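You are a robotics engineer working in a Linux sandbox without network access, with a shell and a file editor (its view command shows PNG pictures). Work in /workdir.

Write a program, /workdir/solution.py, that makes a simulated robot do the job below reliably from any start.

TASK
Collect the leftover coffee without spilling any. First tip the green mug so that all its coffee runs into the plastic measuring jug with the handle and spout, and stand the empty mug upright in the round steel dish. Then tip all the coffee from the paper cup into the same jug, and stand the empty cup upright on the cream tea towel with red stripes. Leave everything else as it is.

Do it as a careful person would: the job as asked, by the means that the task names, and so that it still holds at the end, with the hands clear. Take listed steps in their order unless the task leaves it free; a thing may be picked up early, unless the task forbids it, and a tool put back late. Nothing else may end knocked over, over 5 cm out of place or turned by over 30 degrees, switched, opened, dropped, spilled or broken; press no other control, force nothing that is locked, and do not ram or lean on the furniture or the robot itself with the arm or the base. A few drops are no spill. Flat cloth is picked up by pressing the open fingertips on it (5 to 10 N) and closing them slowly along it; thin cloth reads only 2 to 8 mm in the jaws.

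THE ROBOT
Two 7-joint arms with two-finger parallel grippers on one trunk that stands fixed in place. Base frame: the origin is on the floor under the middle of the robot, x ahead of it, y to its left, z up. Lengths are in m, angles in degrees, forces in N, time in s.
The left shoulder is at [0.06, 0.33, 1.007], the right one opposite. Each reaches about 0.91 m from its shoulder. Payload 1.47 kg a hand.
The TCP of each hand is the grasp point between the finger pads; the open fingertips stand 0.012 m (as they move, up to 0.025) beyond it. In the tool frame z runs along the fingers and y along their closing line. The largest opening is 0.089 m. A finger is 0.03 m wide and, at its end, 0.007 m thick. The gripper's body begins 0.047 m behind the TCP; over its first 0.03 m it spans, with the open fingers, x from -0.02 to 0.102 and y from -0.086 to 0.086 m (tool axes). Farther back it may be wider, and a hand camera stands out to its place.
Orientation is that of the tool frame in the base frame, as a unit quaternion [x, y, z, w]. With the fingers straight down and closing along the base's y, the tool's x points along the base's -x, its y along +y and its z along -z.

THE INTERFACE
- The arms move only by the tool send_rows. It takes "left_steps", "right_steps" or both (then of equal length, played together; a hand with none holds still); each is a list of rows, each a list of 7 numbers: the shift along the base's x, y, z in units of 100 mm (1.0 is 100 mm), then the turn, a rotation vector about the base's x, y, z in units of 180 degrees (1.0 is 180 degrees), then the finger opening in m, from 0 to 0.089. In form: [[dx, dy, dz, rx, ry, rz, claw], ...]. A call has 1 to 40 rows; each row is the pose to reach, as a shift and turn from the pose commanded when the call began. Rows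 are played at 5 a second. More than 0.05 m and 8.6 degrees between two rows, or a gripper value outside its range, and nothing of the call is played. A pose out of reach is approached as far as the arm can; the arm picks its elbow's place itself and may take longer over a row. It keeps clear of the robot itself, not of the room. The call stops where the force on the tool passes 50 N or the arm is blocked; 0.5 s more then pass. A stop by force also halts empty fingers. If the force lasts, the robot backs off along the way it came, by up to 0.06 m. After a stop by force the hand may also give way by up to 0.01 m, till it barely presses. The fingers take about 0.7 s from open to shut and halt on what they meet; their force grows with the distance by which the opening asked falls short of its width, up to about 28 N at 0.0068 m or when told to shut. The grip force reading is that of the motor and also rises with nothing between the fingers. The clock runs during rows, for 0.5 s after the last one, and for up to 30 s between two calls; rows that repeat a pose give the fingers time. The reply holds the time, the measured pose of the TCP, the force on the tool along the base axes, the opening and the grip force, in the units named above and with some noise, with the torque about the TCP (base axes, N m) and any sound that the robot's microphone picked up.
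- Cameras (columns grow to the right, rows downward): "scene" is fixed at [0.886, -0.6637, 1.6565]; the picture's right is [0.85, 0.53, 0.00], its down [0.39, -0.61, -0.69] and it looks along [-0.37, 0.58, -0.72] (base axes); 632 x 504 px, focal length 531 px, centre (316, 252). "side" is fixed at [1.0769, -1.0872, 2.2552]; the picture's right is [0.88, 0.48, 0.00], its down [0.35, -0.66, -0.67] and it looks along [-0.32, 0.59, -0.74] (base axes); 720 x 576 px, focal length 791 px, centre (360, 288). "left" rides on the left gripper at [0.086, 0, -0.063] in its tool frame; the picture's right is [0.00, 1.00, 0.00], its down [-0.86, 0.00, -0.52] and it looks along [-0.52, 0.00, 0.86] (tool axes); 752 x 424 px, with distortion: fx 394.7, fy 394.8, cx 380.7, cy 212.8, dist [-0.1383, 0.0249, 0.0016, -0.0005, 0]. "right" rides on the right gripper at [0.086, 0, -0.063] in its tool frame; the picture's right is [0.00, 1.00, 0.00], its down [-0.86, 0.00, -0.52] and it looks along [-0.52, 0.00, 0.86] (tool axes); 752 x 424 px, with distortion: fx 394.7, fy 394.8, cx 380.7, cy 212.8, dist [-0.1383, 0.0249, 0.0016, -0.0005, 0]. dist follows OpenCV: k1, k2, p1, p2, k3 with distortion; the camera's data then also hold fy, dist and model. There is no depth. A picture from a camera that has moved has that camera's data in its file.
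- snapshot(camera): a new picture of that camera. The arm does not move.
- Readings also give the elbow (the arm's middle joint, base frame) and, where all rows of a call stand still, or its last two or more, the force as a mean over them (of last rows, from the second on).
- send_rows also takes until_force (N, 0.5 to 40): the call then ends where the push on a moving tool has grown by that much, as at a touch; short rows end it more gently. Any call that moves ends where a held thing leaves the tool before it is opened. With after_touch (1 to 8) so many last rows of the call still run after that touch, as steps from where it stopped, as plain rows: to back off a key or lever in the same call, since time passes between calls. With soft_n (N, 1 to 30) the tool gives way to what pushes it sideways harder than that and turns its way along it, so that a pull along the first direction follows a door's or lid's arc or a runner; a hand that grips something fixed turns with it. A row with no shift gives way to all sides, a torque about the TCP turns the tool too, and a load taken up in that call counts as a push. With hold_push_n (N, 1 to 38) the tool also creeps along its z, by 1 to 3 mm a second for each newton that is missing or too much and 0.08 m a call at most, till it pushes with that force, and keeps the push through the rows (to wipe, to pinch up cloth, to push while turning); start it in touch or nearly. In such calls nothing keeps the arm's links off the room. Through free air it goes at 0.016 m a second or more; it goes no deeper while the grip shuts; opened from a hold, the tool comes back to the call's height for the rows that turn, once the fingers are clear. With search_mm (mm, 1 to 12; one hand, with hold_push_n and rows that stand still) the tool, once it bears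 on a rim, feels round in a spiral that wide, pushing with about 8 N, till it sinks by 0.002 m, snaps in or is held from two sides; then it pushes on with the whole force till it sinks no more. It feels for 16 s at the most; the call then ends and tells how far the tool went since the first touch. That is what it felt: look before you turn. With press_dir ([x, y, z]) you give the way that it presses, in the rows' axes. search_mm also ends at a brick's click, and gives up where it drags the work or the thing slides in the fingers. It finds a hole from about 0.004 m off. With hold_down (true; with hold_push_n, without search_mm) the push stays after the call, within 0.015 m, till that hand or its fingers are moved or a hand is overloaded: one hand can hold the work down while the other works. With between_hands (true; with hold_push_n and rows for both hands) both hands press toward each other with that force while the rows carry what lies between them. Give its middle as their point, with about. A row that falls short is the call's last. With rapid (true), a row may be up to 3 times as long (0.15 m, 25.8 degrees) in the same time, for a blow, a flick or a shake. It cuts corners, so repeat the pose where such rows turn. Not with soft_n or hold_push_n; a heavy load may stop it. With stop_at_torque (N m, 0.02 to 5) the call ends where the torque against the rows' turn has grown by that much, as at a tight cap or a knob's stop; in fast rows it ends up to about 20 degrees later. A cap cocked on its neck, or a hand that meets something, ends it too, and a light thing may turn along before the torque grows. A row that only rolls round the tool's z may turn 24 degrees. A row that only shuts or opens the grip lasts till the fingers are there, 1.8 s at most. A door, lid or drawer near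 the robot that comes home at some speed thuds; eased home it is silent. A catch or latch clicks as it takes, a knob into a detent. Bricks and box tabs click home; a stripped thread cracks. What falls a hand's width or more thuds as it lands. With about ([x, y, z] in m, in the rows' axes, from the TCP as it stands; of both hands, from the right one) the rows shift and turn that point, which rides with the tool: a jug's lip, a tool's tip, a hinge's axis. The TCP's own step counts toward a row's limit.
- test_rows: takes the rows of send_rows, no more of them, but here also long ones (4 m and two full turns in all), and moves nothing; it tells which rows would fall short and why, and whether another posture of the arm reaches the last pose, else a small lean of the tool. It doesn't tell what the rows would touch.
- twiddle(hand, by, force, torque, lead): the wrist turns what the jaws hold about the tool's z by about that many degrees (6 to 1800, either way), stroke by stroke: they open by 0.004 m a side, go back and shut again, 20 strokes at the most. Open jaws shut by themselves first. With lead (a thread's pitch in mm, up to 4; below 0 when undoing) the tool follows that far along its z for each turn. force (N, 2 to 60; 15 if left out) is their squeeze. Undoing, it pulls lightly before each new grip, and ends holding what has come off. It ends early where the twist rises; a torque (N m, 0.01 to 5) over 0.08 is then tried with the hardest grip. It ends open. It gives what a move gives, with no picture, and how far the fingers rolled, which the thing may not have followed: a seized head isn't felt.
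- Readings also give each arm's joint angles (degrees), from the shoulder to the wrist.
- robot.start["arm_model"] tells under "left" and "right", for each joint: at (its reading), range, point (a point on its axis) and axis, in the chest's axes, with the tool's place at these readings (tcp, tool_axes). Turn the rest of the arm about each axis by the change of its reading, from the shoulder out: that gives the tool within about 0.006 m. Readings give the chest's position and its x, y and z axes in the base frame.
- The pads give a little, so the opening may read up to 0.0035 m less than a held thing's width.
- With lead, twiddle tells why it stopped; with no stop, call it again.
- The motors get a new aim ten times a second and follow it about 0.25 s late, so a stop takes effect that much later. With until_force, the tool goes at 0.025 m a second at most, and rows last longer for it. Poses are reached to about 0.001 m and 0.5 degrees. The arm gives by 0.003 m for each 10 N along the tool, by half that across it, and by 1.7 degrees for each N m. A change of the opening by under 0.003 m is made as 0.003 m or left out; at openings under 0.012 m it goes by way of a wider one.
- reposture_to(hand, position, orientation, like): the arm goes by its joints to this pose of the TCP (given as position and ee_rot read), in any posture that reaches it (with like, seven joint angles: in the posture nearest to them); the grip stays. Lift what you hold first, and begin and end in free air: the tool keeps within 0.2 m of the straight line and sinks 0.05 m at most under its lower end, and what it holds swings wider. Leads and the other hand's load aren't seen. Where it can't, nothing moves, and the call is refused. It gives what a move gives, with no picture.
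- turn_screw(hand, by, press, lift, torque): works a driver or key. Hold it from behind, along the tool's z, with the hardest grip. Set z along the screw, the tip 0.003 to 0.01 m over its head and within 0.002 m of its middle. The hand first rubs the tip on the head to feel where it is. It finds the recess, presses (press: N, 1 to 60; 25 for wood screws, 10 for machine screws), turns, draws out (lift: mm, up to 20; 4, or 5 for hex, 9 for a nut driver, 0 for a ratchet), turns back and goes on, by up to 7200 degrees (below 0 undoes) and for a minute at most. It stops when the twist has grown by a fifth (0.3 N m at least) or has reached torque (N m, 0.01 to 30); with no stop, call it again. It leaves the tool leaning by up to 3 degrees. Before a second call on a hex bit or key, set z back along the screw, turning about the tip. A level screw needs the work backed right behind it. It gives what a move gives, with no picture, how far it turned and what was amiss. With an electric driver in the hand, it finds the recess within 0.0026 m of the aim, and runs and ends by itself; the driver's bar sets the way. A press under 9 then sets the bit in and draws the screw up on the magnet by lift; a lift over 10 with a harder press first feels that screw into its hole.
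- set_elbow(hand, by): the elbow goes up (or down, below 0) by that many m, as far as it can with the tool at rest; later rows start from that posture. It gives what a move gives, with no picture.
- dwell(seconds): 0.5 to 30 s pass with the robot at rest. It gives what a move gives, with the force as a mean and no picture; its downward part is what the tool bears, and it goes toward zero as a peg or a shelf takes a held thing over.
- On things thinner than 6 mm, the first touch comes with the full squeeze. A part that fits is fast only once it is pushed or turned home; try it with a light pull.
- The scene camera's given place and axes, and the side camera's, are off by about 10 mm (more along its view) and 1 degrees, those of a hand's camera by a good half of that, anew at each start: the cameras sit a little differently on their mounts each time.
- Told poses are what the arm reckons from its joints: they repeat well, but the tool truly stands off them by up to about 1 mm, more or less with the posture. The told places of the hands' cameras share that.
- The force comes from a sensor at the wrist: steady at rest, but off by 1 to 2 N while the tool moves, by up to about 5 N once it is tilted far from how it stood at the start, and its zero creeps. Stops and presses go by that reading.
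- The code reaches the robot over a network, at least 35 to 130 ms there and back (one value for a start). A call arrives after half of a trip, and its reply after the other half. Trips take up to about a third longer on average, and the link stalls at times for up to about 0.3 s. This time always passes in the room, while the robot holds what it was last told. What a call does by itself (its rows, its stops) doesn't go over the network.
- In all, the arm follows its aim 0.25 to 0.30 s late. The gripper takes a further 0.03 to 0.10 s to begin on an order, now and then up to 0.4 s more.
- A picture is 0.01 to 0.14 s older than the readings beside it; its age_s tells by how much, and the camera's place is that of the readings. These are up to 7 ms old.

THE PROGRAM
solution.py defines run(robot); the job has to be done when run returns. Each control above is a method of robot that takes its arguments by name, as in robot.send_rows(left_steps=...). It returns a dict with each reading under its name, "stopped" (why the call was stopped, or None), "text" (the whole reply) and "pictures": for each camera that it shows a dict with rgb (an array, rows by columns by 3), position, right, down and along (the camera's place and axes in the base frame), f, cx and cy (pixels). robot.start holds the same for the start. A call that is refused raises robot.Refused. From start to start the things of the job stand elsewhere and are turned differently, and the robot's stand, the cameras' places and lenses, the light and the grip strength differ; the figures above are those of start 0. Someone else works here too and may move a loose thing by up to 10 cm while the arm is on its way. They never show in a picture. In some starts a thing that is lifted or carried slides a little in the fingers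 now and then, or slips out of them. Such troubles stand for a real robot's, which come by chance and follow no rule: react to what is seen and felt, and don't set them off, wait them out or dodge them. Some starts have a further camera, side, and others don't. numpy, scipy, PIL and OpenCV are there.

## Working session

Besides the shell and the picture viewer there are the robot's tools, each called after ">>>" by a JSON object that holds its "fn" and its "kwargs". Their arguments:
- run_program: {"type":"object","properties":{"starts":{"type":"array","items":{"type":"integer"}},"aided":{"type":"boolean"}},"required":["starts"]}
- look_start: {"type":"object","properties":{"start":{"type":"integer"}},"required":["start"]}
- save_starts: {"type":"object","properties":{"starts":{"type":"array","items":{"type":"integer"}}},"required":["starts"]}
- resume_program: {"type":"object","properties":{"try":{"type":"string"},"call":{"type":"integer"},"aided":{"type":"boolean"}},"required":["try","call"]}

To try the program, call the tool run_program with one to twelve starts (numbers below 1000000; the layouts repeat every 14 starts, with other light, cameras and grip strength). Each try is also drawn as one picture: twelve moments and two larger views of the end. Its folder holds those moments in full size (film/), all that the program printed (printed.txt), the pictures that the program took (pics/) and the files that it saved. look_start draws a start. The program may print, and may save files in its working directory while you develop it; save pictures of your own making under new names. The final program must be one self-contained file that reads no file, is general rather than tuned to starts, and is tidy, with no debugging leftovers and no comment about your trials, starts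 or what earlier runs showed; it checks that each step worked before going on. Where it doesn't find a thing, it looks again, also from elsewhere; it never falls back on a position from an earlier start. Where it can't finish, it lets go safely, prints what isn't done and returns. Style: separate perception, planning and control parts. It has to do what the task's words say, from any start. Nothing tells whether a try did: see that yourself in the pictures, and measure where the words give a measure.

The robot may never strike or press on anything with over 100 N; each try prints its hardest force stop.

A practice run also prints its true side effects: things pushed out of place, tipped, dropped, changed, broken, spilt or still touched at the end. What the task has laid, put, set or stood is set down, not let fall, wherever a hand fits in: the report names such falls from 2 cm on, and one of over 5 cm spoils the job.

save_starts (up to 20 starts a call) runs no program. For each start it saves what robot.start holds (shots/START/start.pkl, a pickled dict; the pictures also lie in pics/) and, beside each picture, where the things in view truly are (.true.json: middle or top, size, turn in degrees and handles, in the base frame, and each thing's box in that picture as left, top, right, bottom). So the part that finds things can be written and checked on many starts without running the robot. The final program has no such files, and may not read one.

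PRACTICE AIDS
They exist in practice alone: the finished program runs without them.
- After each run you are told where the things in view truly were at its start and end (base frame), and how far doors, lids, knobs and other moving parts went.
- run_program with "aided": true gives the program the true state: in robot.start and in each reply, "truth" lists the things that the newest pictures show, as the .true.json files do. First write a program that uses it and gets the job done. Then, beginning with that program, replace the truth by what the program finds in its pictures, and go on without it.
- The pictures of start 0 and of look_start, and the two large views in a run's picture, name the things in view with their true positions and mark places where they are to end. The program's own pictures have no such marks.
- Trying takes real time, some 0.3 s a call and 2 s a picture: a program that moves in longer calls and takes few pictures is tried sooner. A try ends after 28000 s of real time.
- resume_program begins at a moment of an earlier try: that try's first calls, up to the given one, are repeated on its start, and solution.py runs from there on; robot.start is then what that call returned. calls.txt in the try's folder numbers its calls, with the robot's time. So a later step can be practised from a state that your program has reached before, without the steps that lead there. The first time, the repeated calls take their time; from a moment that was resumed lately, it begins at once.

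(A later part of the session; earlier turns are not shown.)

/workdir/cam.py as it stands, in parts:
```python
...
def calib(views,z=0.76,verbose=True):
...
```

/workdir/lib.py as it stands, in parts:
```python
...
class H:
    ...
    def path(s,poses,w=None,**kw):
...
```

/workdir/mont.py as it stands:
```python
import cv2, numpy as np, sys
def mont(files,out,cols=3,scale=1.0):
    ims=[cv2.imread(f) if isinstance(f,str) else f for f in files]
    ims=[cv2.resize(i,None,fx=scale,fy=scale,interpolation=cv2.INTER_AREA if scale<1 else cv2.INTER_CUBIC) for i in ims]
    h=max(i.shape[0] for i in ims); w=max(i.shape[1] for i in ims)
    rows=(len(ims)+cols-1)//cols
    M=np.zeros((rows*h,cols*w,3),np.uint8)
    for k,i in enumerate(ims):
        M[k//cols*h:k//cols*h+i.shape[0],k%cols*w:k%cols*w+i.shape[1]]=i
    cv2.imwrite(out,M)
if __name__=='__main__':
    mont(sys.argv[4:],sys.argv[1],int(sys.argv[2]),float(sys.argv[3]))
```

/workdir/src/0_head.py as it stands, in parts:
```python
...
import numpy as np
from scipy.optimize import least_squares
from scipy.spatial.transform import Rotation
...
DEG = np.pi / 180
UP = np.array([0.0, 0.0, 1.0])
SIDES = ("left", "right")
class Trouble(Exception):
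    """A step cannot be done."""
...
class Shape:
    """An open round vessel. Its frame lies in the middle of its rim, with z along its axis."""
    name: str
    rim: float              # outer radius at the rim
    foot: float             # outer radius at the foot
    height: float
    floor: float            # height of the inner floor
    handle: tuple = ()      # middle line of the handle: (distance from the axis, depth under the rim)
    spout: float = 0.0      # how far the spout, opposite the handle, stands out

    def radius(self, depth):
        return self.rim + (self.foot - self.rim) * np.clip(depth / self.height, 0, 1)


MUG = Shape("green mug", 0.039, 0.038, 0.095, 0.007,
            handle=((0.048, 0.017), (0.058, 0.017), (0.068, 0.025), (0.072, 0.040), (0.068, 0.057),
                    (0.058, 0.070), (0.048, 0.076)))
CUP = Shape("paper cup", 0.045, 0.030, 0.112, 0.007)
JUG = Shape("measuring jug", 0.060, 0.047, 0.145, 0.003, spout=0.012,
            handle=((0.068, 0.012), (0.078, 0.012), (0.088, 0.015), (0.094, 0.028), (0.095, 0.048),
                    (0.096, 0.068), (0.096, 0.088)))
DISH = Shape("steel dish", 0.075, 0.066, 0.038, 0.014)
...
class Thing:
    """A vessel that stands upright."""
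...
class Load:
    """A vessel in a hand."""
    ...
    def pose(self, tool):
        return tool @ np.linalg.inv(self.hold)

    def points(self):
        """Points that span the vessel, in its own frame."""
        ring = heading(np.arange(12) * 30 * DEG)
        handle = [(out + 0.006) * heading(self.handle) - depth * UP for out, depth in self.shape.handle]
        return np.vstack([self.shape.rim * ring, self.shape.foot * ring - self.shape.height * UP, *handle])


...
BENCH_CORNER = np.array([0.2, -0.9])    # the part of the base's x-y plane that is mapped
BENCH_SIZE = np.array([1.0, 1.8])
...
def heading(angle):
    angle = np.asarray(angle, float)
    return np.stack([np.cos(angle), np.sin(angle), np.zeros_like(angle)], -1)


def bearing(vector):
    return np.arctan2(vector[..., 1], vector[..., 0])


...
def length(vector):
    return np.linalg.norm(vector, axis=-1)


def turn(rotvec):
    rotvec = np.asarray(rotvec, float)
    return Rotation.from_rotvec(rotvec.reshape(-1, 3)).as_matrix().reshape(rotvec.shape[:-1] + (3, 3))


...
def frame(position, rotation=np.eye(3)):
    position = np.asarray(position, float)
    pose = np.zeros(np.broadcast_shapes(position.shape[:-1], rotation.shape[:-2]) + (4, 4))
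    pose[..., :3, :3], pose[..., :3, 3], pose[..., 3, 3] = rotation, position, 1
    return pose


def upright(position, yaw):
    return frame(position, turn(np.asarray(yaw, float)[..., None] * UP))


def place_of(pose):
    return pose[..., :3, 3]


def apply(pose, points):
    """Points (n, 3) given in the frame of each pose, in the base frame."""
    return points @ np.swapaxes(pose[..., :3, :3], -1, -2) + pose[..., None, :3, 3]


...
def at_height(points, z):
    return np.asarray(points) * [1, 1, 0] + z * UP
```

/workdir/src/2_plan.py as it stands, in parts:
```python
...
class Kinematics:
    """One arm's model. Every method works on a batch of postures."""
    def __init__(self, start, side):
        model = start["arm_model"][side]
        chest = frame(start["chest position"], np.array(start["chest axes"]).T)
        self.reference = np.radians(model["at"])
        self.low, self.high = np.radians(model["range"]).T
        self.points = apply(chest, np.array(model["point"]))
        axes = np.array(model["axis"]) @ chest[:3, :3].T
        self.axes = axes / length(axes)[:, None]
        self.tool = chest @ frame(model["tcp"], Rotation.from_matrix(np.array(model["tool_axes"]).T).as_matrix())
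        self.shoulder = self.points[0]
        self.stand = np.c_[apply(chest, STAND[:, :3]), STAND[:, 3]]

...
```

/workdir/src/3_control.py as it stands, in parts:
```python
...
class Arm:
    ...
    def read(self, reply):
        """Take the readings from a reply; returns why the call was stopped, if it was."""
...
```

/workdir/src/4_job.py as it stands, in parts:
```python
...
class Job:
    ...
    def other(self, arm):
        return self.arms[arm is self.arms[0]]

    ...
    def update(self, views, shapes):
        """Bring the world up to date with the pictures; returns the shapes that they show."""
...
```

View /workdir/v/a.png

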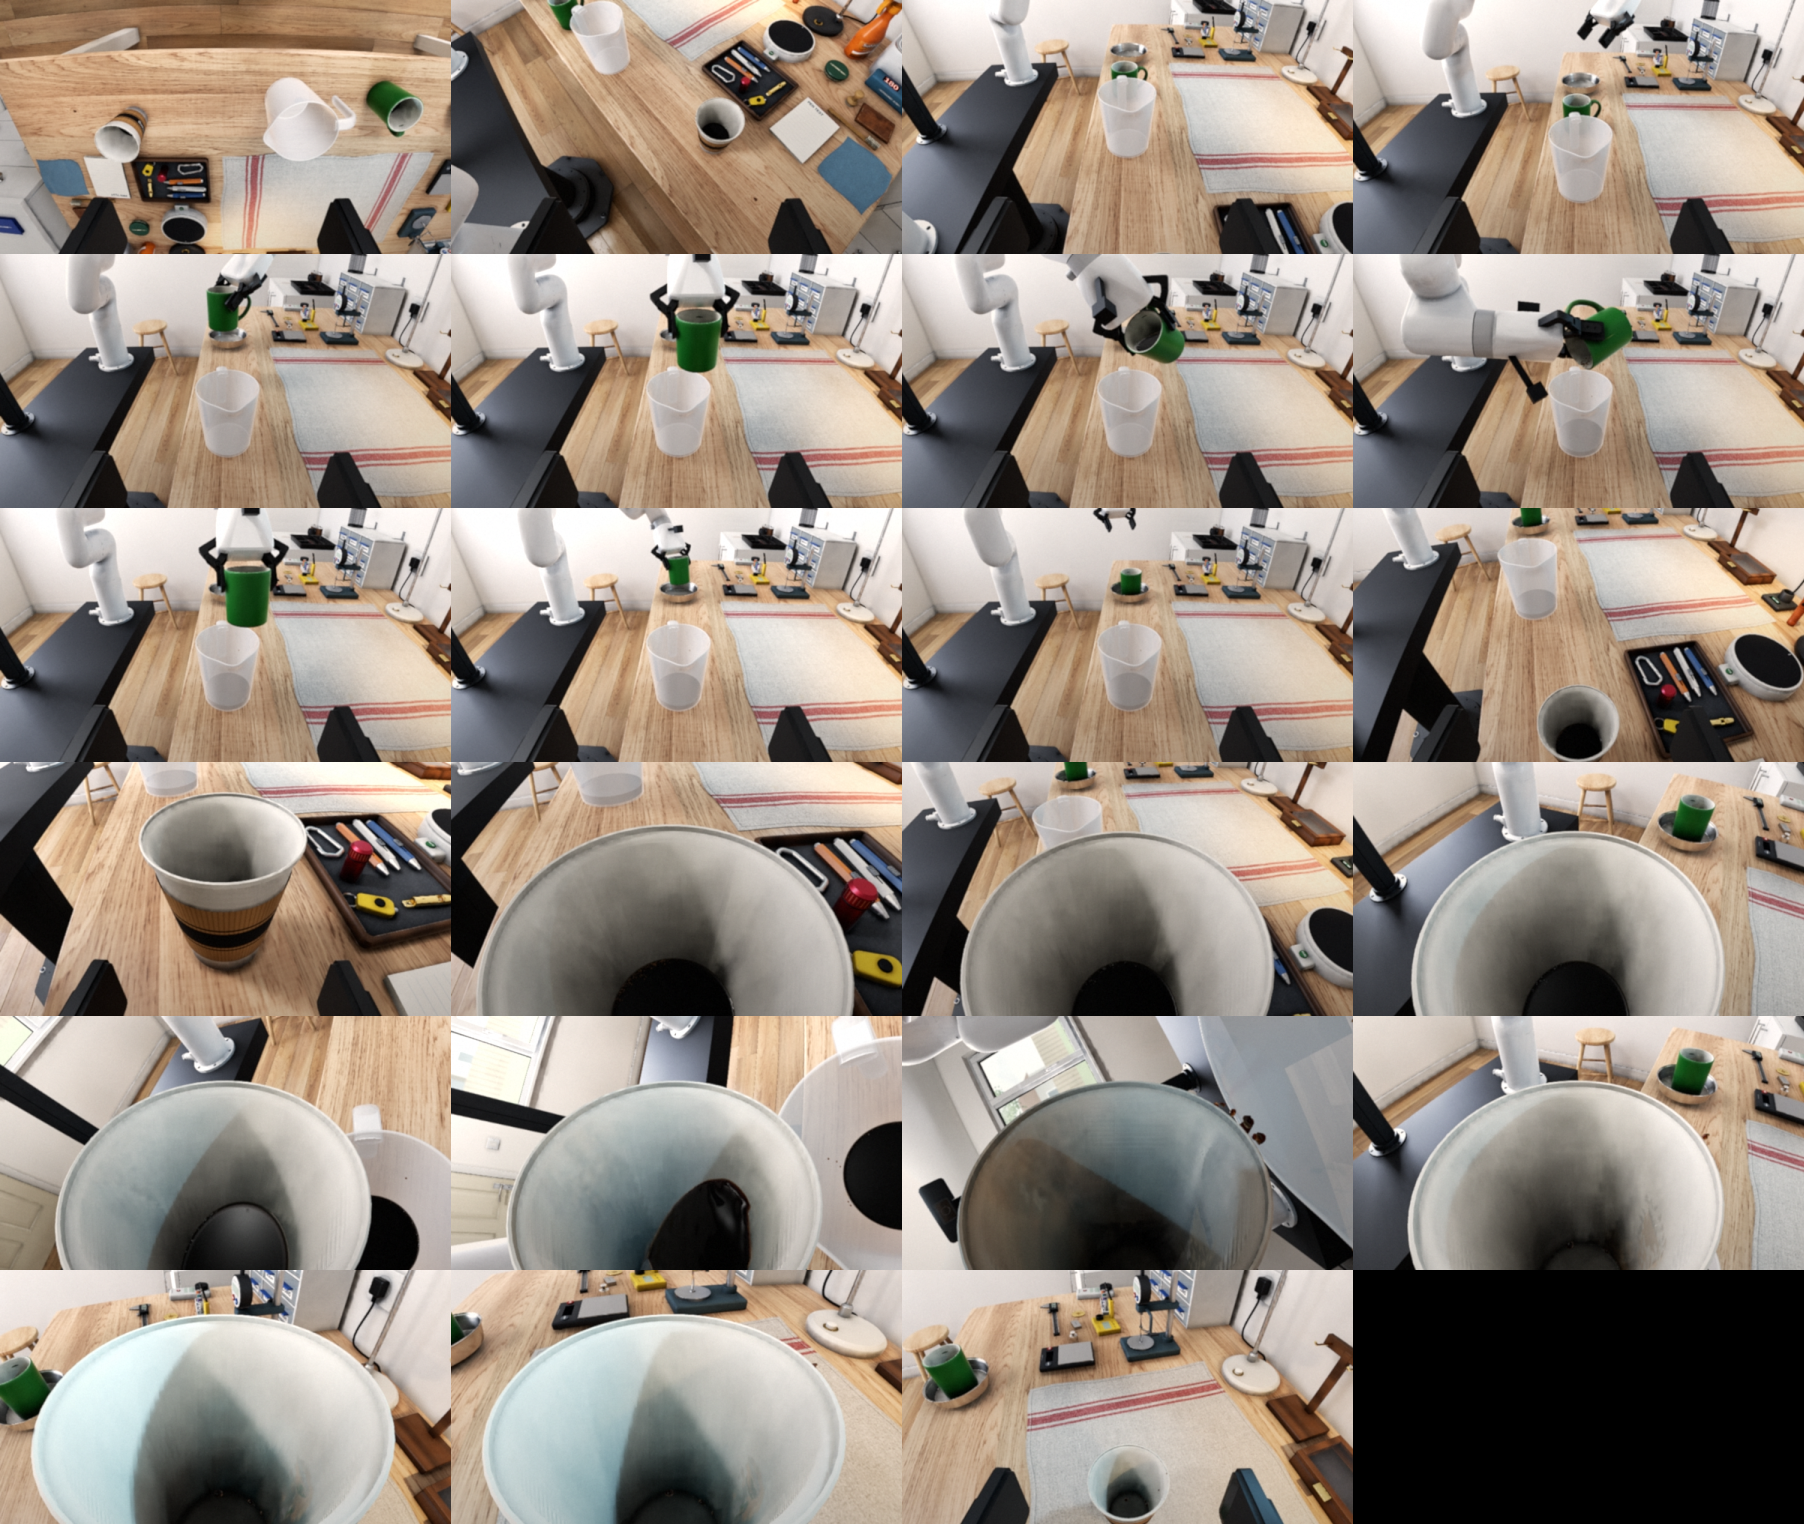

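View /workdir/v/b.png

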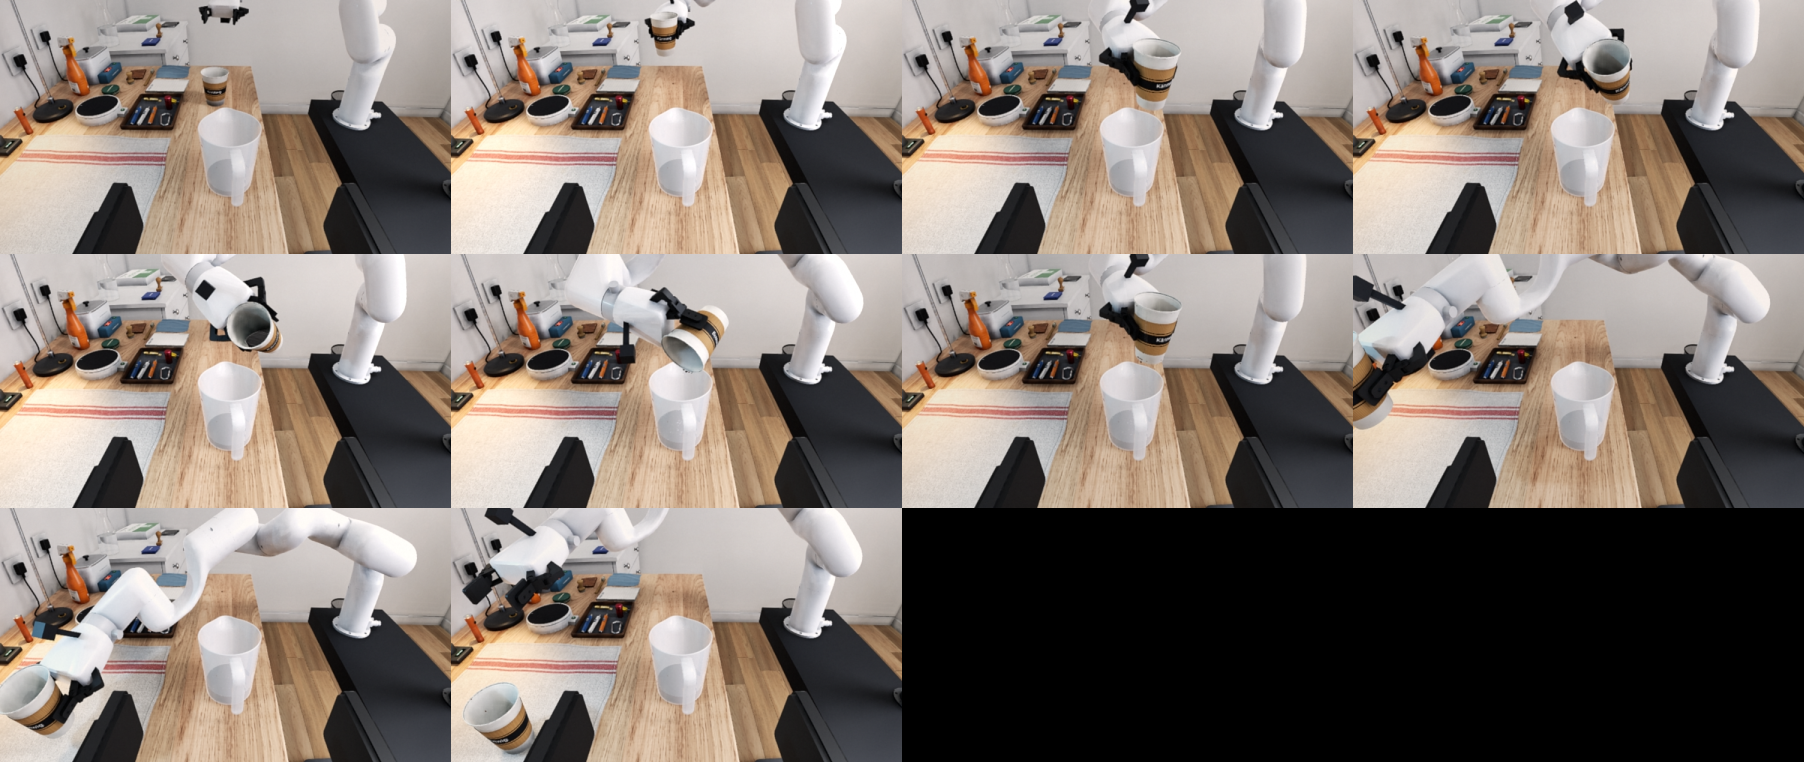

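```bash
cd /workdir; cat > src/1_see.py <<'E'
# ======================================================================================
# Perception
# ======================================================================================

FLAT_CELL = 0.0015          # resolution of pictures laid flat on the bench for matching
MOUNT_ERROR = np.array([0.015] * 3 + [1.4 * DEG] * 3)      # how far a camera may sit off its told pose


def bench_grid(cell, z):
    """The middle of each cell of the bench map, at a height."""
    x, y = (corner + cell * (np.arange(round(size / cell)) + 0.5) for corner, size in zip(BENCH_CORNER, BENCH_SIZE))
    return np.dstack([*np.meshgrid(x, y, indexing="ij"), np.full((len(x), len(y)), z)])


def mount_change(correction):
    return frame(correction[..., :3], turn(correction[..., 3:]))


class Camera:
    """What is learnt of one camera: how it truly sits on its mount, and the colour it gives the bench."""

    def __init__(self, name):
        self.name, self.correction, self.wood = name, np.zeros(6), None


class View:
    """One picture, with its camera's geometry and what of the robot stands in the way."""

    def __init__(self, camera, picture, arms):
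        self.camera, self.rgb = camera, np.ascontiguousarray(picture["rgb"][..., :3])
        axes = np.array([picture["right"], picture["down"], picture["along"]]).T
        self.told = frame(picture["position"], Rotation.from_matrix(axes).as_matrix())
        self.focal = np.array([picture["f"], picture.get("fy", picture["f"])])
        self.centre = np.array([picture["cx"], picture["cy"]], float)
        self.distortion = np.array(picture.get("dist", np.zeros(5)), float)
        self.robot = np.vstack([arm.spheres() for arm in arms])
        self.loads = [(arm.load.shape, arm.load.pose(arm.tool)) for arm in arms if arm.load]
        self.pose = self.told @ mount_change(camera.correction)
        self.edge_maps, self.landmarks, self.matches = {}, None, {}

    def project(self, points):
        """Pixels and depths of points."""
        local = (points - place_of(self.pose)) @ self.pose[:3, :3]
        x, y = (local[..., k] / np.maximum(local[..., 2], 1e-3) for k in (0, 1))
        k1, k2, p1, p2, k3 = self.distortion
        if self.distortion.any():
            r2 = np.minimum(x * x + y * y, 2.5)
            gain = 1 + r2 * (k1 + r2 * (k2 + r2 * k3)) + 2 * np.clip(p1 * y + p2 * x, -0.1, 0.1)
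            x, y = x * gain + p2 * r2, y * gain + p1 * r2
        return np.stack([x, y], -1) * self.focal + self.centre, local[..., 2]

    def rays(self, pixels):
        """Lines of sight in the camera's own axes."""
        matrix = np.array([[self.focal[0], 0, self.centre[0]], [0, self.focal[1], self.centre[1]], [0, 0, 1]])
        flat = cv2.undistortPointsIter(pixels.reshape(-1, 1, 2), matrix, self.distortion, None, None, (3, 30, 1e-9))
        return np.c_[flat.reshape(-1, 2), np.ones(len(flat))]

    @staticmethod
    def sample(image, pixels, level=0):
        """Values of an image, which may be a pyramid level, at pixels (n, m, 2); zero outside."""
        pixels = np.clip(pixels / 2 ** level, -9, 9999).astype(np.float32)
        return np.concatenate([cv2.remap(image, part, None, cv2.INTER_LINEAR)
                               for part in np.array_split(pixels, len(pixels) // 30000 + 1)])

    def edges(self, level):
        """Edge direction as a doubled angle, with length near 1 on clear edges and 0 on plain ground."""
        if level not in self.edge_maps:
            image = np.log(self.rgb.astype(np.float32) + 25)
            for _ in range(level):
                image = cv2.pyrDown(image)
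            image = cv2.GaussianBlur(image, (0, 0), 0.7)
            image += 1.5 * (image - image.mean(2, keepdims=True))       # colour tells more than shade
            gx, gy = (cv2.Sobel(image, cv2.CV_32F, *axis, scale=1 / 8) for axis in ((1, 0), (0, 1)))
            xx, yy, xy = (gx * gx).mean(2), (gy * gy).mean(2), (gx * gy).mean(2)
            self.edge_maps[level] = np.dstack([xx - yy, 2 * xy]) / (xx + yy + 0.03 ** 2)[..., None]
        return self.edge_maps[level]

    def blockers(self, vessels=()):
        """For each pixel, the depth beyond which the robot or one of the vessels (shape, pose) hides things."""
        ring = heading(np.arange(12) * 30 * DEG)
        bodies = [ball[:3] + ball[3] * ring @ self.pose[:3, :3].T for ball in self.robot]
        bodies += [apply(pose, Load(shape, None, 0.0).points()[:24]) for shape, pose in vessels]
        nearest = np.full(self.rgb.shape[:2], 9.0, np.float32)
        for pixels, depth in sorted(map(self.project, bodies), key=lambda body: -body[1].mean()):
            if depth.min() > 0.015:
                cv2.fillConvexPoly(nearest, cv2.convexHull(np.round(pixels).astype(np.int32)), float(depth.mean()))
        return nearest

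    def shows(self, pixels, depth, blockers):
        return (depth > 0.02) & (depth < self.sample(blockers, pixels))


# ---- correcting the cameras' poses by the grain of the bench

def landmarks(view, table):
    """Distinct spots of the bench: their places, lines of sight and descriptors."""
    if view.landmarks is None:
        pixels, depth = view.project(bench_grid(FLAT_CELL, table))
        flat = view.sample(cv2.cvtColor(view.rgb, cv2.COLOR_RGB2GRAY), pixels)
        clear = cv2.erode(view.shows(pixels, depth, view.blockers()).astype(np.uint8), np.ones((11, 11)))
        spots, descriptors = cv2.SIFT_create(3000, contrastThreshold=0.012).detectAndCompute(flat, clear)
        if len(spots) < 20:
            return None
        places = BENCH_CORNER + FLAT_CELL * (np.array([spot.pt[::-1] for spot in spots]) + 0.5)
        rays = view.rays(view.project(np.c_[places, np.full(len(places), table)])[0])
        view.landmarks = places, rays, descriptors / length(descriptors)[:, None]
    return view.landmarks


def common_spots(one, other, table, reach):
    """Lines of sight from two views to the same spots, which all lie in one plane."""
    if other not in one.matches:
        one.matches[other] = None
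        marks = landmarks(one, table), landmarks(other, table)
        if None not in marks:
            (places, rays, descriptors), (places2, rays2, descriptors2) = marks
            unlike = 1 - descriptors @ descriptors2.T + (cdist(places, places2, "sqeuclidean") > reach ** 2)
            best, second = np.partition(unlike, 1, axis=1)[:, :2].T
            own = np.flatnonzero(best < 0.6 * np.minimum(second, 0.4))
            partner = unlike[own].argmin(1)
            if len(own) >= 20:
                agree = cv2.findHomography(1000 * places[own], 1000 * places2[partner], cv2.RANSAC, 1.5)[1]
                if agree is not None and agree.sum() >= 18:
                    keep = np.flatnonzero(agree)[::max(1, agree.sum() // 50)]
                    one.matches[other] = rays[own[keep]], rays2[partner[keep]]
    return one.matches[other]


def calibrate(views, table, reach):
    """Correct the cameras so that all views agree on the bench top; returns its height.

    The table height is a first guess, and reach is how far a spot may seem to lie off with it.
    """
    cameras = list(dict.fromkeys(view.camera for view in views))
    pairs = [(i, j, spots) for i in range(len(views)) for j in range(i)
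             if length(place_of(views[i].told - views[j].told)) > 0.01
             and (spots := common_spots(views[i], views[j], table, reach))]
    if not pairs:
        raise Trouble("cannot see the bench")
    seen_in = np.concatenate([np.tile([i, j], (len(spots[0]), 1)) for i, j, spots in pairs])
    rays = np.concatenate([np.stack(spots, 1) for _, _, spots in pairs])
    told, owner = np.array([view.told for view in views]), [cameras.index(view.camera) for view in views]

    def misfit(unknowns):
        corrections = unknowns[1:].reshape(-1, 6)
        poses = (told @ mount_change(corrections)[owner])[seen_in]
        sight = (poses[..., :3, :3] @ rays[..., None])[..., 0]
        hits = place_of(poses) + sight * ((unknowns[0] - poses[..., 2, 3]) / sight[..., 2])[..., None]
        return np.r_[(hits[:, 0, :2] - hits[:, 1, :2]).ravel() / 0.001, (corrections / MOUNT_ERROR).ravel()]

    unknowns = np.r_[table, np.ravel([camera.correction for camera in cameras])]
    for loss in ("soft_l1", "cauchy"):
        unknowns = least_squares(misfit, unknowns, loss=loss, x_scale=0.01, max_nfev=60).x
    for camera, correction in zip(cameras, unknowns[1:].reshape(-1, 6)):
        camera.correction = correction
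    for view in views:
        view.pose = view.told @ mount_change(view.camera.correction)
    return unknowns[0]


E
sed -i 's/^from scipy.optimize import least_squares/from scipy.optimize import least_squares\nfrom scipy.spatial.distance import cdist/' src/0_head.py
cat > off.py <<'E'
import sys,time,pickle,glob,os,json
exec(compile(open('/workdir/src/0_head.py').read(),'head','exec')); exec(compile(open('/workdir/src/1_see.py').read(),'/workdir/src/1_see.py','exec')); exec(compile(open('/workdir/src/2_plan.py').read(),'plan','exec'))
from mont import mont
np.set_printoptions(precision=2,suppress=True,linewidth=190)
SH={s.name:s for s in (MUG,CUP,JUG,DISH)}
NAMES={MUG:('mug',0.019),JUG:('measuring jug',0.015),CUP:('paper cup',0),DISH:('parts dish',0)}
class FArm:
    def __init__(s,K,d):
        s.K=K; s.side=d['side']; s.tool=d['tool']; s.joints=d['joints']; s.width=d.get('width',.089); s.load=d['load'] and Load(SH[d['load'][0]],d['load'][1],d['load'][2])
    def spheres(s): return s.K.spheres(s.joints[None])[0]
class Run:
    def __init__(s,d):
        s.d=d; s.log=L=pickle.load(open(d+'/log.pkl','rb')); st=L[0]; s.K={k:Kinematics(st,k) for k in SIDES}
        s.cams={n:Camera(n) for n in st['pictures']}
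        files=sorted(f for f in glob.glob(d+'/pics/*.png') if not os.path.basename(f).startswith('000'))
        arms=[dict(side=k,tool=frame(st[k+'_position'],Rotation.from_quat(st[k+'_ee_rot']).as_matrix()),joints=np.radians(st[k+'_joint angles']),load=None) for k in SIDES]
        s.looks=[dict(stack=['start'],arms=arms,truth=dict(st['truth']),n=0,pics=[(n,p,f'{d}/pics/000_{n}.png') for n,p in st['pictures'].items()])]
        k=0; prev=None
        for e in L[1:]:
            if e['call']=='snapshot':
                n,p=list(e['pictures'].items())[0]
                if prev!='snapshot' or n in [x[0] for x in s.looks[-1]['pics']]: s.looks.append(dict(stack=e['stack'],arms=e['arms'],truth=dict(s.looks[-1]['truth']),pics=[],n=e['n'],world=e.get('world')))
                assert files[k].endswith(n+'.png'); s.looks[-1]['pics'].append((n,p,files[k])); s.looks[-1]['truth'].update(e['truth']); k+=1
            prev=e['call']
    def arms(s,k): return [FArm(s.K[a['side']],a) for a in s.looks[k]['arms']]
    def views(s,k,skip=()):
        A=s.arms(k); return [View(s.cams[n],dict(p,rgb=cv2.imread(f)[...,::-1]),A) for n,p,f in s.looks[k]['pics'] if n not in skip]
    def true(s,k,shape):
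        n,off=NAMES[shape]; t=s.looks[k]['truth'].get(n)
        if t is None: return None
        if shape is DISH: return Thing(DISH,at_height(t['top'],0.76+DISH.height))
        y=t['yaw']*DEG if off else 0.
        return Thing(shape,at_height(np.array(t['centre'])-off*heading(y),t['foot_top_z'][1]),y)
    def calibrate(s,skip=(),cache=True):
        f=s.d+'/calib.pkl'
        if cache and os.path.exists(f):
            s.table,c=pickle.load(open(f,'rb'))
            for n in c: s.cams[n].correction=c[n]
            return
        V=s.views(0,skip); z0=min(v.told[2,3] for v in V)-0.45; t=time.time()
        z1=calibrate(V,z0,0.25); t1=time.time()-t
        V=s.views(0,skip)+s.views(1,skip)+s.views(2,skip)
        s.table=calibrate(V,z1,0.06); s.V=V
        print(s.d,'z %.3f %.4f %.4f'%(z0,z1,s.table),'t %.1f %.1f'%(t1,time.time()-t),' '.join('%s %s'%(n,np.r_[c.correction[:3]*1000,c.correction[3:]/DEG].round(1)) for n,c in s.cams.items()))
        print('    pairs',' '.join('%d-%d:%d'%(i,j,len(V[i].matches[V[j]][0])) for i in range(len(V)) for j in range(i) if V[i].matches.get(V[j])))
        if not skip: pickle.dump((s.table,{n:c.correction for n,c in s.cams.items()}),open(f,'wb'))
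E
cat > t_cal.py <<'E'
from off import *
for d in sys.argv[1:]: Run(d).calibrate(cache=False)
E
python3 t_cal.py runs/005_start0 runs/006_*
```

```text
Traceback (most recent call last):
  File "/workdir/t_cal.py", line 2, in <module>
    for d in sys.argv[1:]: Run(d).calibrate(cache=False)
                           ~~~~~~~~~~~~~~~~^^^^^^^^^^^^^
  File "/workdir/off.py", line 43, in calibrate
    s.table=calibrate(V,z1,0.06); s.V=V
            ~~~~~~~~~^^^^^^^^^^^
  File "/workdir/src/1_see.py", line 139, in calibrate
    raise Trouble("cannot see the bench")
off.Trouble: cannot see the bench
```

```bash
cd /workdir; cat > /tmp/d.py <<'E'
import sys; sys.path.insert(0,'/workdir')
from off import *
r=Run('runs/005_start0'); V=r.views(0); z0=min(v.told[2,3] for v in V)-0.45; print(z0)
z=calibrate(V,z0,0.25); print(z,[c.correction for c in r.cams.values()])
for i in range(4):
    print(len(V[i].landmarks[0]),[len(m[0]) if m else None for m in V[i].matches.values()])
E
python3 /tmp/d.py
```

```text
0.7959
1.6325945960630375 [array([-0.01, -0.  ,  0.  , -0.  ,  0.  ,  0.01]), array([-0.52,  0.72,  0.08,  0.  ,  0.  , -0.  ]), array([-0.82,  0.72, -0.03, -0.  , -0.  , -0.  ]), array([ 0.03,  0.05,  0.74,  0.  ,  0.  , -0.  ])]
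2914 []
2896 [63]
2741 [59, 56]
2927 [52, 69, 74]
```

```bash
cd /workdir; python3 - <<'E'
s=open('/workdir/src/1_see.py').read()
a=s.index('    def misfit(unknowns):'); b=s.index('    for camera, correction in zip(cameras')
s=s[:a]+'''    def misfit(unknowns, tolerance):
        corrections = unknowns[1:].reshape(-1, 6)
        poses = (told @ mount_change(corrections)[owner])[seen_in]
        sight = (poses[..., :3, :3] @ rays[..., None])[..., 0]
        sight *= ((unknowns[0] - poses[..., 2, 3]) / sight[..., 2])[..., None]
        hits = place_of(poses) + sight
        angles = (hits[:, 0, :2] - hits[:, 1, :2]) / length(sight).mean(1, keepdims=True) / tolerance
        return np.r_[(angles / np.sqrt(1 + length(angles)[:, None])).ravel(), (corrections / MOUNT_ERROR).ravel()]

    unknowns = np.r_[table, np.ravel([camera.correction for camera in cameras])]
    for tolerance in (0.02, 0.001):
        unknowns = least_squares(misfit, unknowns, x_scale=0.01, max_nfev=40, args=(tolerance,)).x
'''+s[b:]
open('/workdir/src/1_see.py','w').write(s)
E
python3 t_cal.py runs/005_start0 runs/006_*
```

```text
runs/005_start0 z 0.796 0.7515 0.7607 t 1.9 9.5 scene [ 0.2 -7.5 -4.  -0.2  0.2  0.4] right [ 1.6  1.4 -7.1  0.  -0.  -0.2] left [ -6.3  -0.8 -11.9  -0.4  -0.3  -0.2] side [ 3.8 -0.9 -4.5  0.2  0.3 -0. ]
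    pairs 1-0:73 2-0:52 2-1:66 3-0:54 3-1:89 3-2:57 4-1:51 4-2:54 4-3:52 5-0:50 5-1:57 5-2:54 5-3:68 5-4:53 6-0:56 6-1:52 6-2:54 6-3:58 6-4:73 6-5:99 7-0:53 7-1:98 7-2:58 7-4:54 7-5:50 7-6:56 8-1:54 8-2:51 8-3:54 8-5:62 8-6:53 8-7:50 9-0:62 9-1:70 9-2:59 9-3:54 9-4:51 9-5:53 9-6:66 9-7:57 9-8:66 10-0:86 10-1:71 10-2:96 10-3:53 10-4:83 10-5:38 10-6:57 10-7:56 10-8:76 10-9:64 11-0:55 11-1:99 11-2:56 11-4:51 11-5:57 11-6:58 11-8:55 11-9:54 11-10:60
runs/006_start1 z 0.803 0.7628 0.7600 t 1.6 7.2 scene [ -1.2   7.6 -12.6  -0.4   1.1   0.8] right [-0.3  3.1 -3.4 -1.  -0.2  0.9] left [ 0.4 -2.1  1.6 -0.2  0.1 -0.2] side [ 0.4  2.2 -5.9 -0.3 -0.2  0.7]
    pairs 1-0:53 2-0:57 2-1:53 3-0:54 3-1:70 3-2:74 4-1:53 4-2:54 4-3:55 5-0:63 5-1:52 5-2:54 5-3:96 5-4:51 6-0:90 6-1:53 6-2:50 6-3:62 6-4:97 6-5:55 7-1:74 7-2:59 7-3:55 7-5:51 7-6:78 8-0:52 8-1:61 8-2:53 8-3:80 8-4:57 8-5:59 8-6:51 8-7:60 9-0:95 9-1:62 9-2:62 9-3:59 9-4:55 9-5:58 9-6:54 9-7:56 9-8:61
runs/006_start2 z 0.866 0.7598 0.7615 t 1.5 6.9 scene [ 4.7  4.4  4.1 -0.1 -0.3  0.5] right [ 0.8  2.2  9.5 -0.4 -0.4 -0.4] left [-3.  -1.4  5.8 -0.3  0.8 -0.4] side [-1.5 -2.5 21.5  0.  -0.4  0.6]
    pairs 1-0:51 2-0:53 2-1:57 3-0:55 3-1:67 3-2:53 4-1:61 4-2:53 4-3:54 5-0:62 5-1:55 5-2:51 5-3:68 5-4:75 6-0:59 6-1:56 6-2:53 6-3:55 6-4:52 6-5:95 7-1:53 7-2:56 7-3:56 7-5:68 7-6:58 8-0:74 8-1:84 8-2:52 8-3:40 8-4:80 8-5:61 8-6:65 8-7:87 9-0:59 9-1:51 9-2:70 9-3:60 9-4:62 9-5:51 9-6:51 9-7:52 9-8:55
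runs/006_start4 z 0.796 0.7641 0.7596 t 1.6 6.7 scene [-5.7  3.7 10.8  0.9 -0.6 -0.4] right [ 2.2 -5.6  8.1  0.2 -0.1 -0.1] left [-4.7 -2.7  3.3 -0.7  0.4 -0.4] side [ 2.7  4.5 -6.7 -0.1 -0.1  0.2]
    pairs 1-0:50 2-0:63 2-1:59 3-0:61 3-1:85 3-2:54 4-1:64 4-2:62 4-3:50 5-0:95 5-1:91 5-2:57 5-3:86 5-4:62 6-0:56 6-1:54 6-2:55 6-3:72 6-4:65 6-5:62 7-1:54 7-2:60 7-3:54 7-5:58 7-6:89 8-0:85 8-1:61 8-2:75 8-3:50 8-4:78 8-5:51 8-6:59 8-7:75 9-0:80 9-1:58 9-2:66 9-3:55 9-4:94 9-5:78 9-6:53 9-7:89 9-8:86
runs/006_start5 z 0.848 0.7640 0.7619 t 1.5 7.6 scene [ 2.2  1.2 -0.2 -0.1  0.5 -0.2] right [ 3.   1.5  3.1  0.5  0.1 -0. ] left [ 3.7  0.6 -6.9 -0.5 -0.   0. ] side [-5.7  8.6 -8.1  0.4  0.9  0.1]
    pairs 1-0:62 2-0:51 2-1:54 3-0:56 3-1:62 3-2:43 4-1:57 4-2:51 4-3:56 5-0:55 5-1:92 5-2:61 5-3:38 5-4:76 6-0:56 6-1:53 6-2:58 6-3:53 6-4:58 6-5:42 7-1:59 7-2:56 7-3:54 7-5:53 7-6:57 8-0:89 8-1:52 8-2:95 8-3:42 8-4:97 8-5:53 8-6:60 8-7:92 9-0:53 9-1:56 9-2:57 9-3:63 9-4:53 9-5:62 9-6:54 9-7:60 9-8:63
runs/006_start6 z 0.850 0.7532 0.7603 t 1.8 8.5 scene [  4.6 -14.7   6.2  -0.1   0.1   0.6] right [ 0.3  1.5  1.6  0.5 -0.2  0.4] left [-4.9  2.8 -2.1  0.1 -0.1 -0.1] side [-7.4  8.3  8.8  0.2  0.1  0.1]
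    pairs 1-0:53 2-0:72 2-1:55 3-0:53 3-1:58 3-2:75 4-1:73 4-2:61 4-3:52 5-0:65 5-1:62 5-2:51 5-3:48 5-4:72 6-0:83 6-1:57 6-2:59 6-3:95 6-4:89 6-5:57 7-1:70 7-2:66 7-3:54 7-5:66 7-6:81 8-0:54 8-1:53 8-2:66 8-3:42 8-4:63 8-5:60 8-6:81 8-7:61 9-0:98 9-1:56 9-2:70 9-3:88 9-4:54 9-5:74 9-6:59 9-7:95 9-8:70
runs/006_start7 z 0.873 0.7630 0.7611 t 1.8 8.0 scene [ 0.2  7.3  7.2  1.  -0.1  0.1] right [ 3.   0.8 -2.6  0.1 -0.   0.4] left [ 0.2  3.8  8.1  0.1  0.  -0.1] side [-3.6 -0.5  6.7 -0.1  0.2  0.2]
    pairs 1-0:51 2-0:94 2-1:58 3-0:57 3-1:65 3-2:57 4-1:56 4-2:52 4-3:59 5-0:52 5-1:58 5-2:52 5-3:64 5-4:54 6-0:60 6-1:52 6-2:73 6-3:66 6-4:59 6-5:72 7-1:58 7-2:95 7-3:56 7-5:61 7-6:51 8-0:59 8-1:64 8-2:52 8-3:51 8-4:50 8-5:59 8-6:59 8-7:63 9-0:65 9-1:64 9-2:54 9-3:53 9-4:64 9-5:84 9-6:50 9-7:60 9-8:51
```

```bash
cd /workdir; python3 - <<'E'
s=open('/workdir/src/1_see.py').read()
s+='''# ---- finding vessels by their outlines

def outline(shape, poses, eye):
    """The edges that a vessel shows to an eye, as lines (poses, lines, points, 3) in the base frame."""
    local = ((eye - place_of(poses))[:, None] @ poses[:, :3, :3])[:, 0]
    cone = shape.rim + (shape.rim - shape.foot) * local[:, 2] / shape.height
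    half = np.arccos(np.clip(cone / np.maximum(length(local[:, :2]), 1e-6), -1, 1))[:, None, None]
    run, level = np.linspace(0, 1, 9), np.zeros(9)
    walls = np.array([(level + sign, run * shape.height) for sign in (-1, 1)]
                     + [(sign * run, level + shape.height) for sign in (-1, 1)]
                     + [(2 * run - 1, level + depth) for depth in shape.bands])
    angles = np.concatenate([half * walls[:, 0], 0 * half + (np.arange(4)[:, None] + run) * np.pi / 2], 1)
    depths = np.concatenate([walls[:, 1] * (np.abs(np.cos(half)) < 1), np.zeros((len(poses), 4, 9))], 1)
    points = shape.radius(depths)[..., None] * heading(bearing(local)[:, None, None] + angles) - depths[..., None] * UP
    return apply(poses, points.reshape(len(poses), -1, 3)).reshape(points.shape)


def edge_support(view, lines, blockers, step):
    """For each set of lines: how well the picture's edges run along them, and how much of them is in view.

    The edges are taken as coarse as it suits a search in such steps.
    """
    pixels, depth = view.project(lines)
    stride = step * view.focal[0] / max(np.median(length(lines[:, 0, 0] - place_of(view.pose))), 0.05)
    level = int(np.clip(np.ceil(np.log2(stride / 2.6)), 0, 4))
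    run = np.diff(pixels, axis=2).reshape(len(lines), -1, 2)
    middle = ((pixels[:, :, 1:] + pixels[:, :, :-1]) / 2).reshape(run.shape)
    size = length(run) + 1e-6
    shown = view.shows(middle, depth[:, :, 1:].reshape(size.shape), blockers)
    edge = view.sample(view.edges(level), middle, level)
    along = (edge[..., 0] * (run[..., 1] ** 2 - run[..., 0] ** 2) - edge[..., 1] * 2 * run[..., 0] * run[..., 1]) / size
    return np.array([(along * shown).sum(1), (size * shown).sum(1)]) / size.sum(1)


def outline_score(shape, poses, sights, step):
    """How well the vessel fits the pictures at each pose, from about 0 by chance to 1."""
    scores = []
    for part in np.array_split(poses, len(poses) // 4000 + 1):
        fit, shown = sum(edge_support(view, outline(shape, part, place_of(view.pose)), blockers, step)
                         for view, blockers in sights)
        scores.append(fit / (shown + 0.3))
    return np.concatenate(scores)


def lattice(*reaches):
    """All whole-numbered points within the reaches."""
    return np.stack(np.meshgrid(*(np.arange(-n, n + 1) for n in reaches), indexing="ij"), -1).reshape(-1, len(reaches))


def climb(score, start, steps):
    """Improve a guess on ever finer lattices; returns it with its score."""
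    for step in steps:
        tries = start + step * lattice(*[2] * len(start))
        scores = score(tries, step)
        start = tries[scores.argmax()]
    return start, scores.max()


def peaks(places, scores, count, apart):
    """The best places that lie apart from each other."""
    found = []
    for _ in range(count):
        found.append(places[scores.argmax()])
        scores = np.where(length(places - found[-1]) < apart, -1, scores)
    return found


'''
open('/workdir/src/1_see.py','w').write(s)
s=open('/workdir/src/0_head.py').read()
s=s.replace('''    spout: float = 0.0      # how far the spout, opposite the handle, stands out
''','''    spout: float = 0.0      # how far the spout, opposite the handle, stands out
    bands: tuple = ()       # depths at which the wall changes its colour
''')
s=s.replace('0.112, 0.007)','0.112, 0.007, bands=(0.024, 0.050, 0.066))')
open('/workdir/src/0_head.py','w').write(s)
E
cat > t_ov.py <<'E'
from off import *
def draw(v,lines,col,im,o,k):
    for l in v.project(lines)[0]: cv2.polylines(im,[np.round(((l-o+0.5)*k-0.5)*8).astype(np.int32)],False,col,1,cv2.LINE_AA,3)
def crop(v,shape,pose,size=300,extra=None,pad=1.35):
    L=outline(shape,pose[None],place_of(v.pose))[0]; px=v.project(L)[0].reshape(-1,2); c=(px.max(0)+px.min(0))/2; h=np.ptp(px,axis=0).max()/2*pad
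    k=size/(2*h); o=c-h
    im=cv2.warpAffine(v.rgb[...,::-1],np.array([[k,0,(0.5-o[0])*k-.5],[0,k,(0.5-o[1])*k-.5]]),(size,size),flags=cv2.INTER_CUBIC)
    im2=im.copy(); draw(v,L,(255,0,255),im2,o,k)
    if extra is not None: draw(v,extra,(255,255,0),im2,o,k)
    return cv2.addWeighted(im,0.4,im2,0.6,0)
if __name__=='__main__':
    r=Run(sys.argv[1]); r.calibrate(); ims=[]
    for sh,ks in((MUG,[(1,1),(2,1),(4,1),(5,1),(2,0)]),(CUP,[(0,1),(1,2),(17,2),(18,2),(2,0)]),(JUG,[(0,1),(0,2),(2,1),(3,2),(2,0)]),(DISH,[(0,2),(1,1),(3,2),(0,3),(2,0)])):
        for k,i in ks:
            t=r.true(k,sh); ims.append(crop(r.views(k)[i],sh,upright(t.rim,t.yaw),360))
    mont(ims,'v/a.png',5)
E
python3 t_ov.py runs/006_start4
```

```text
(no output)
```

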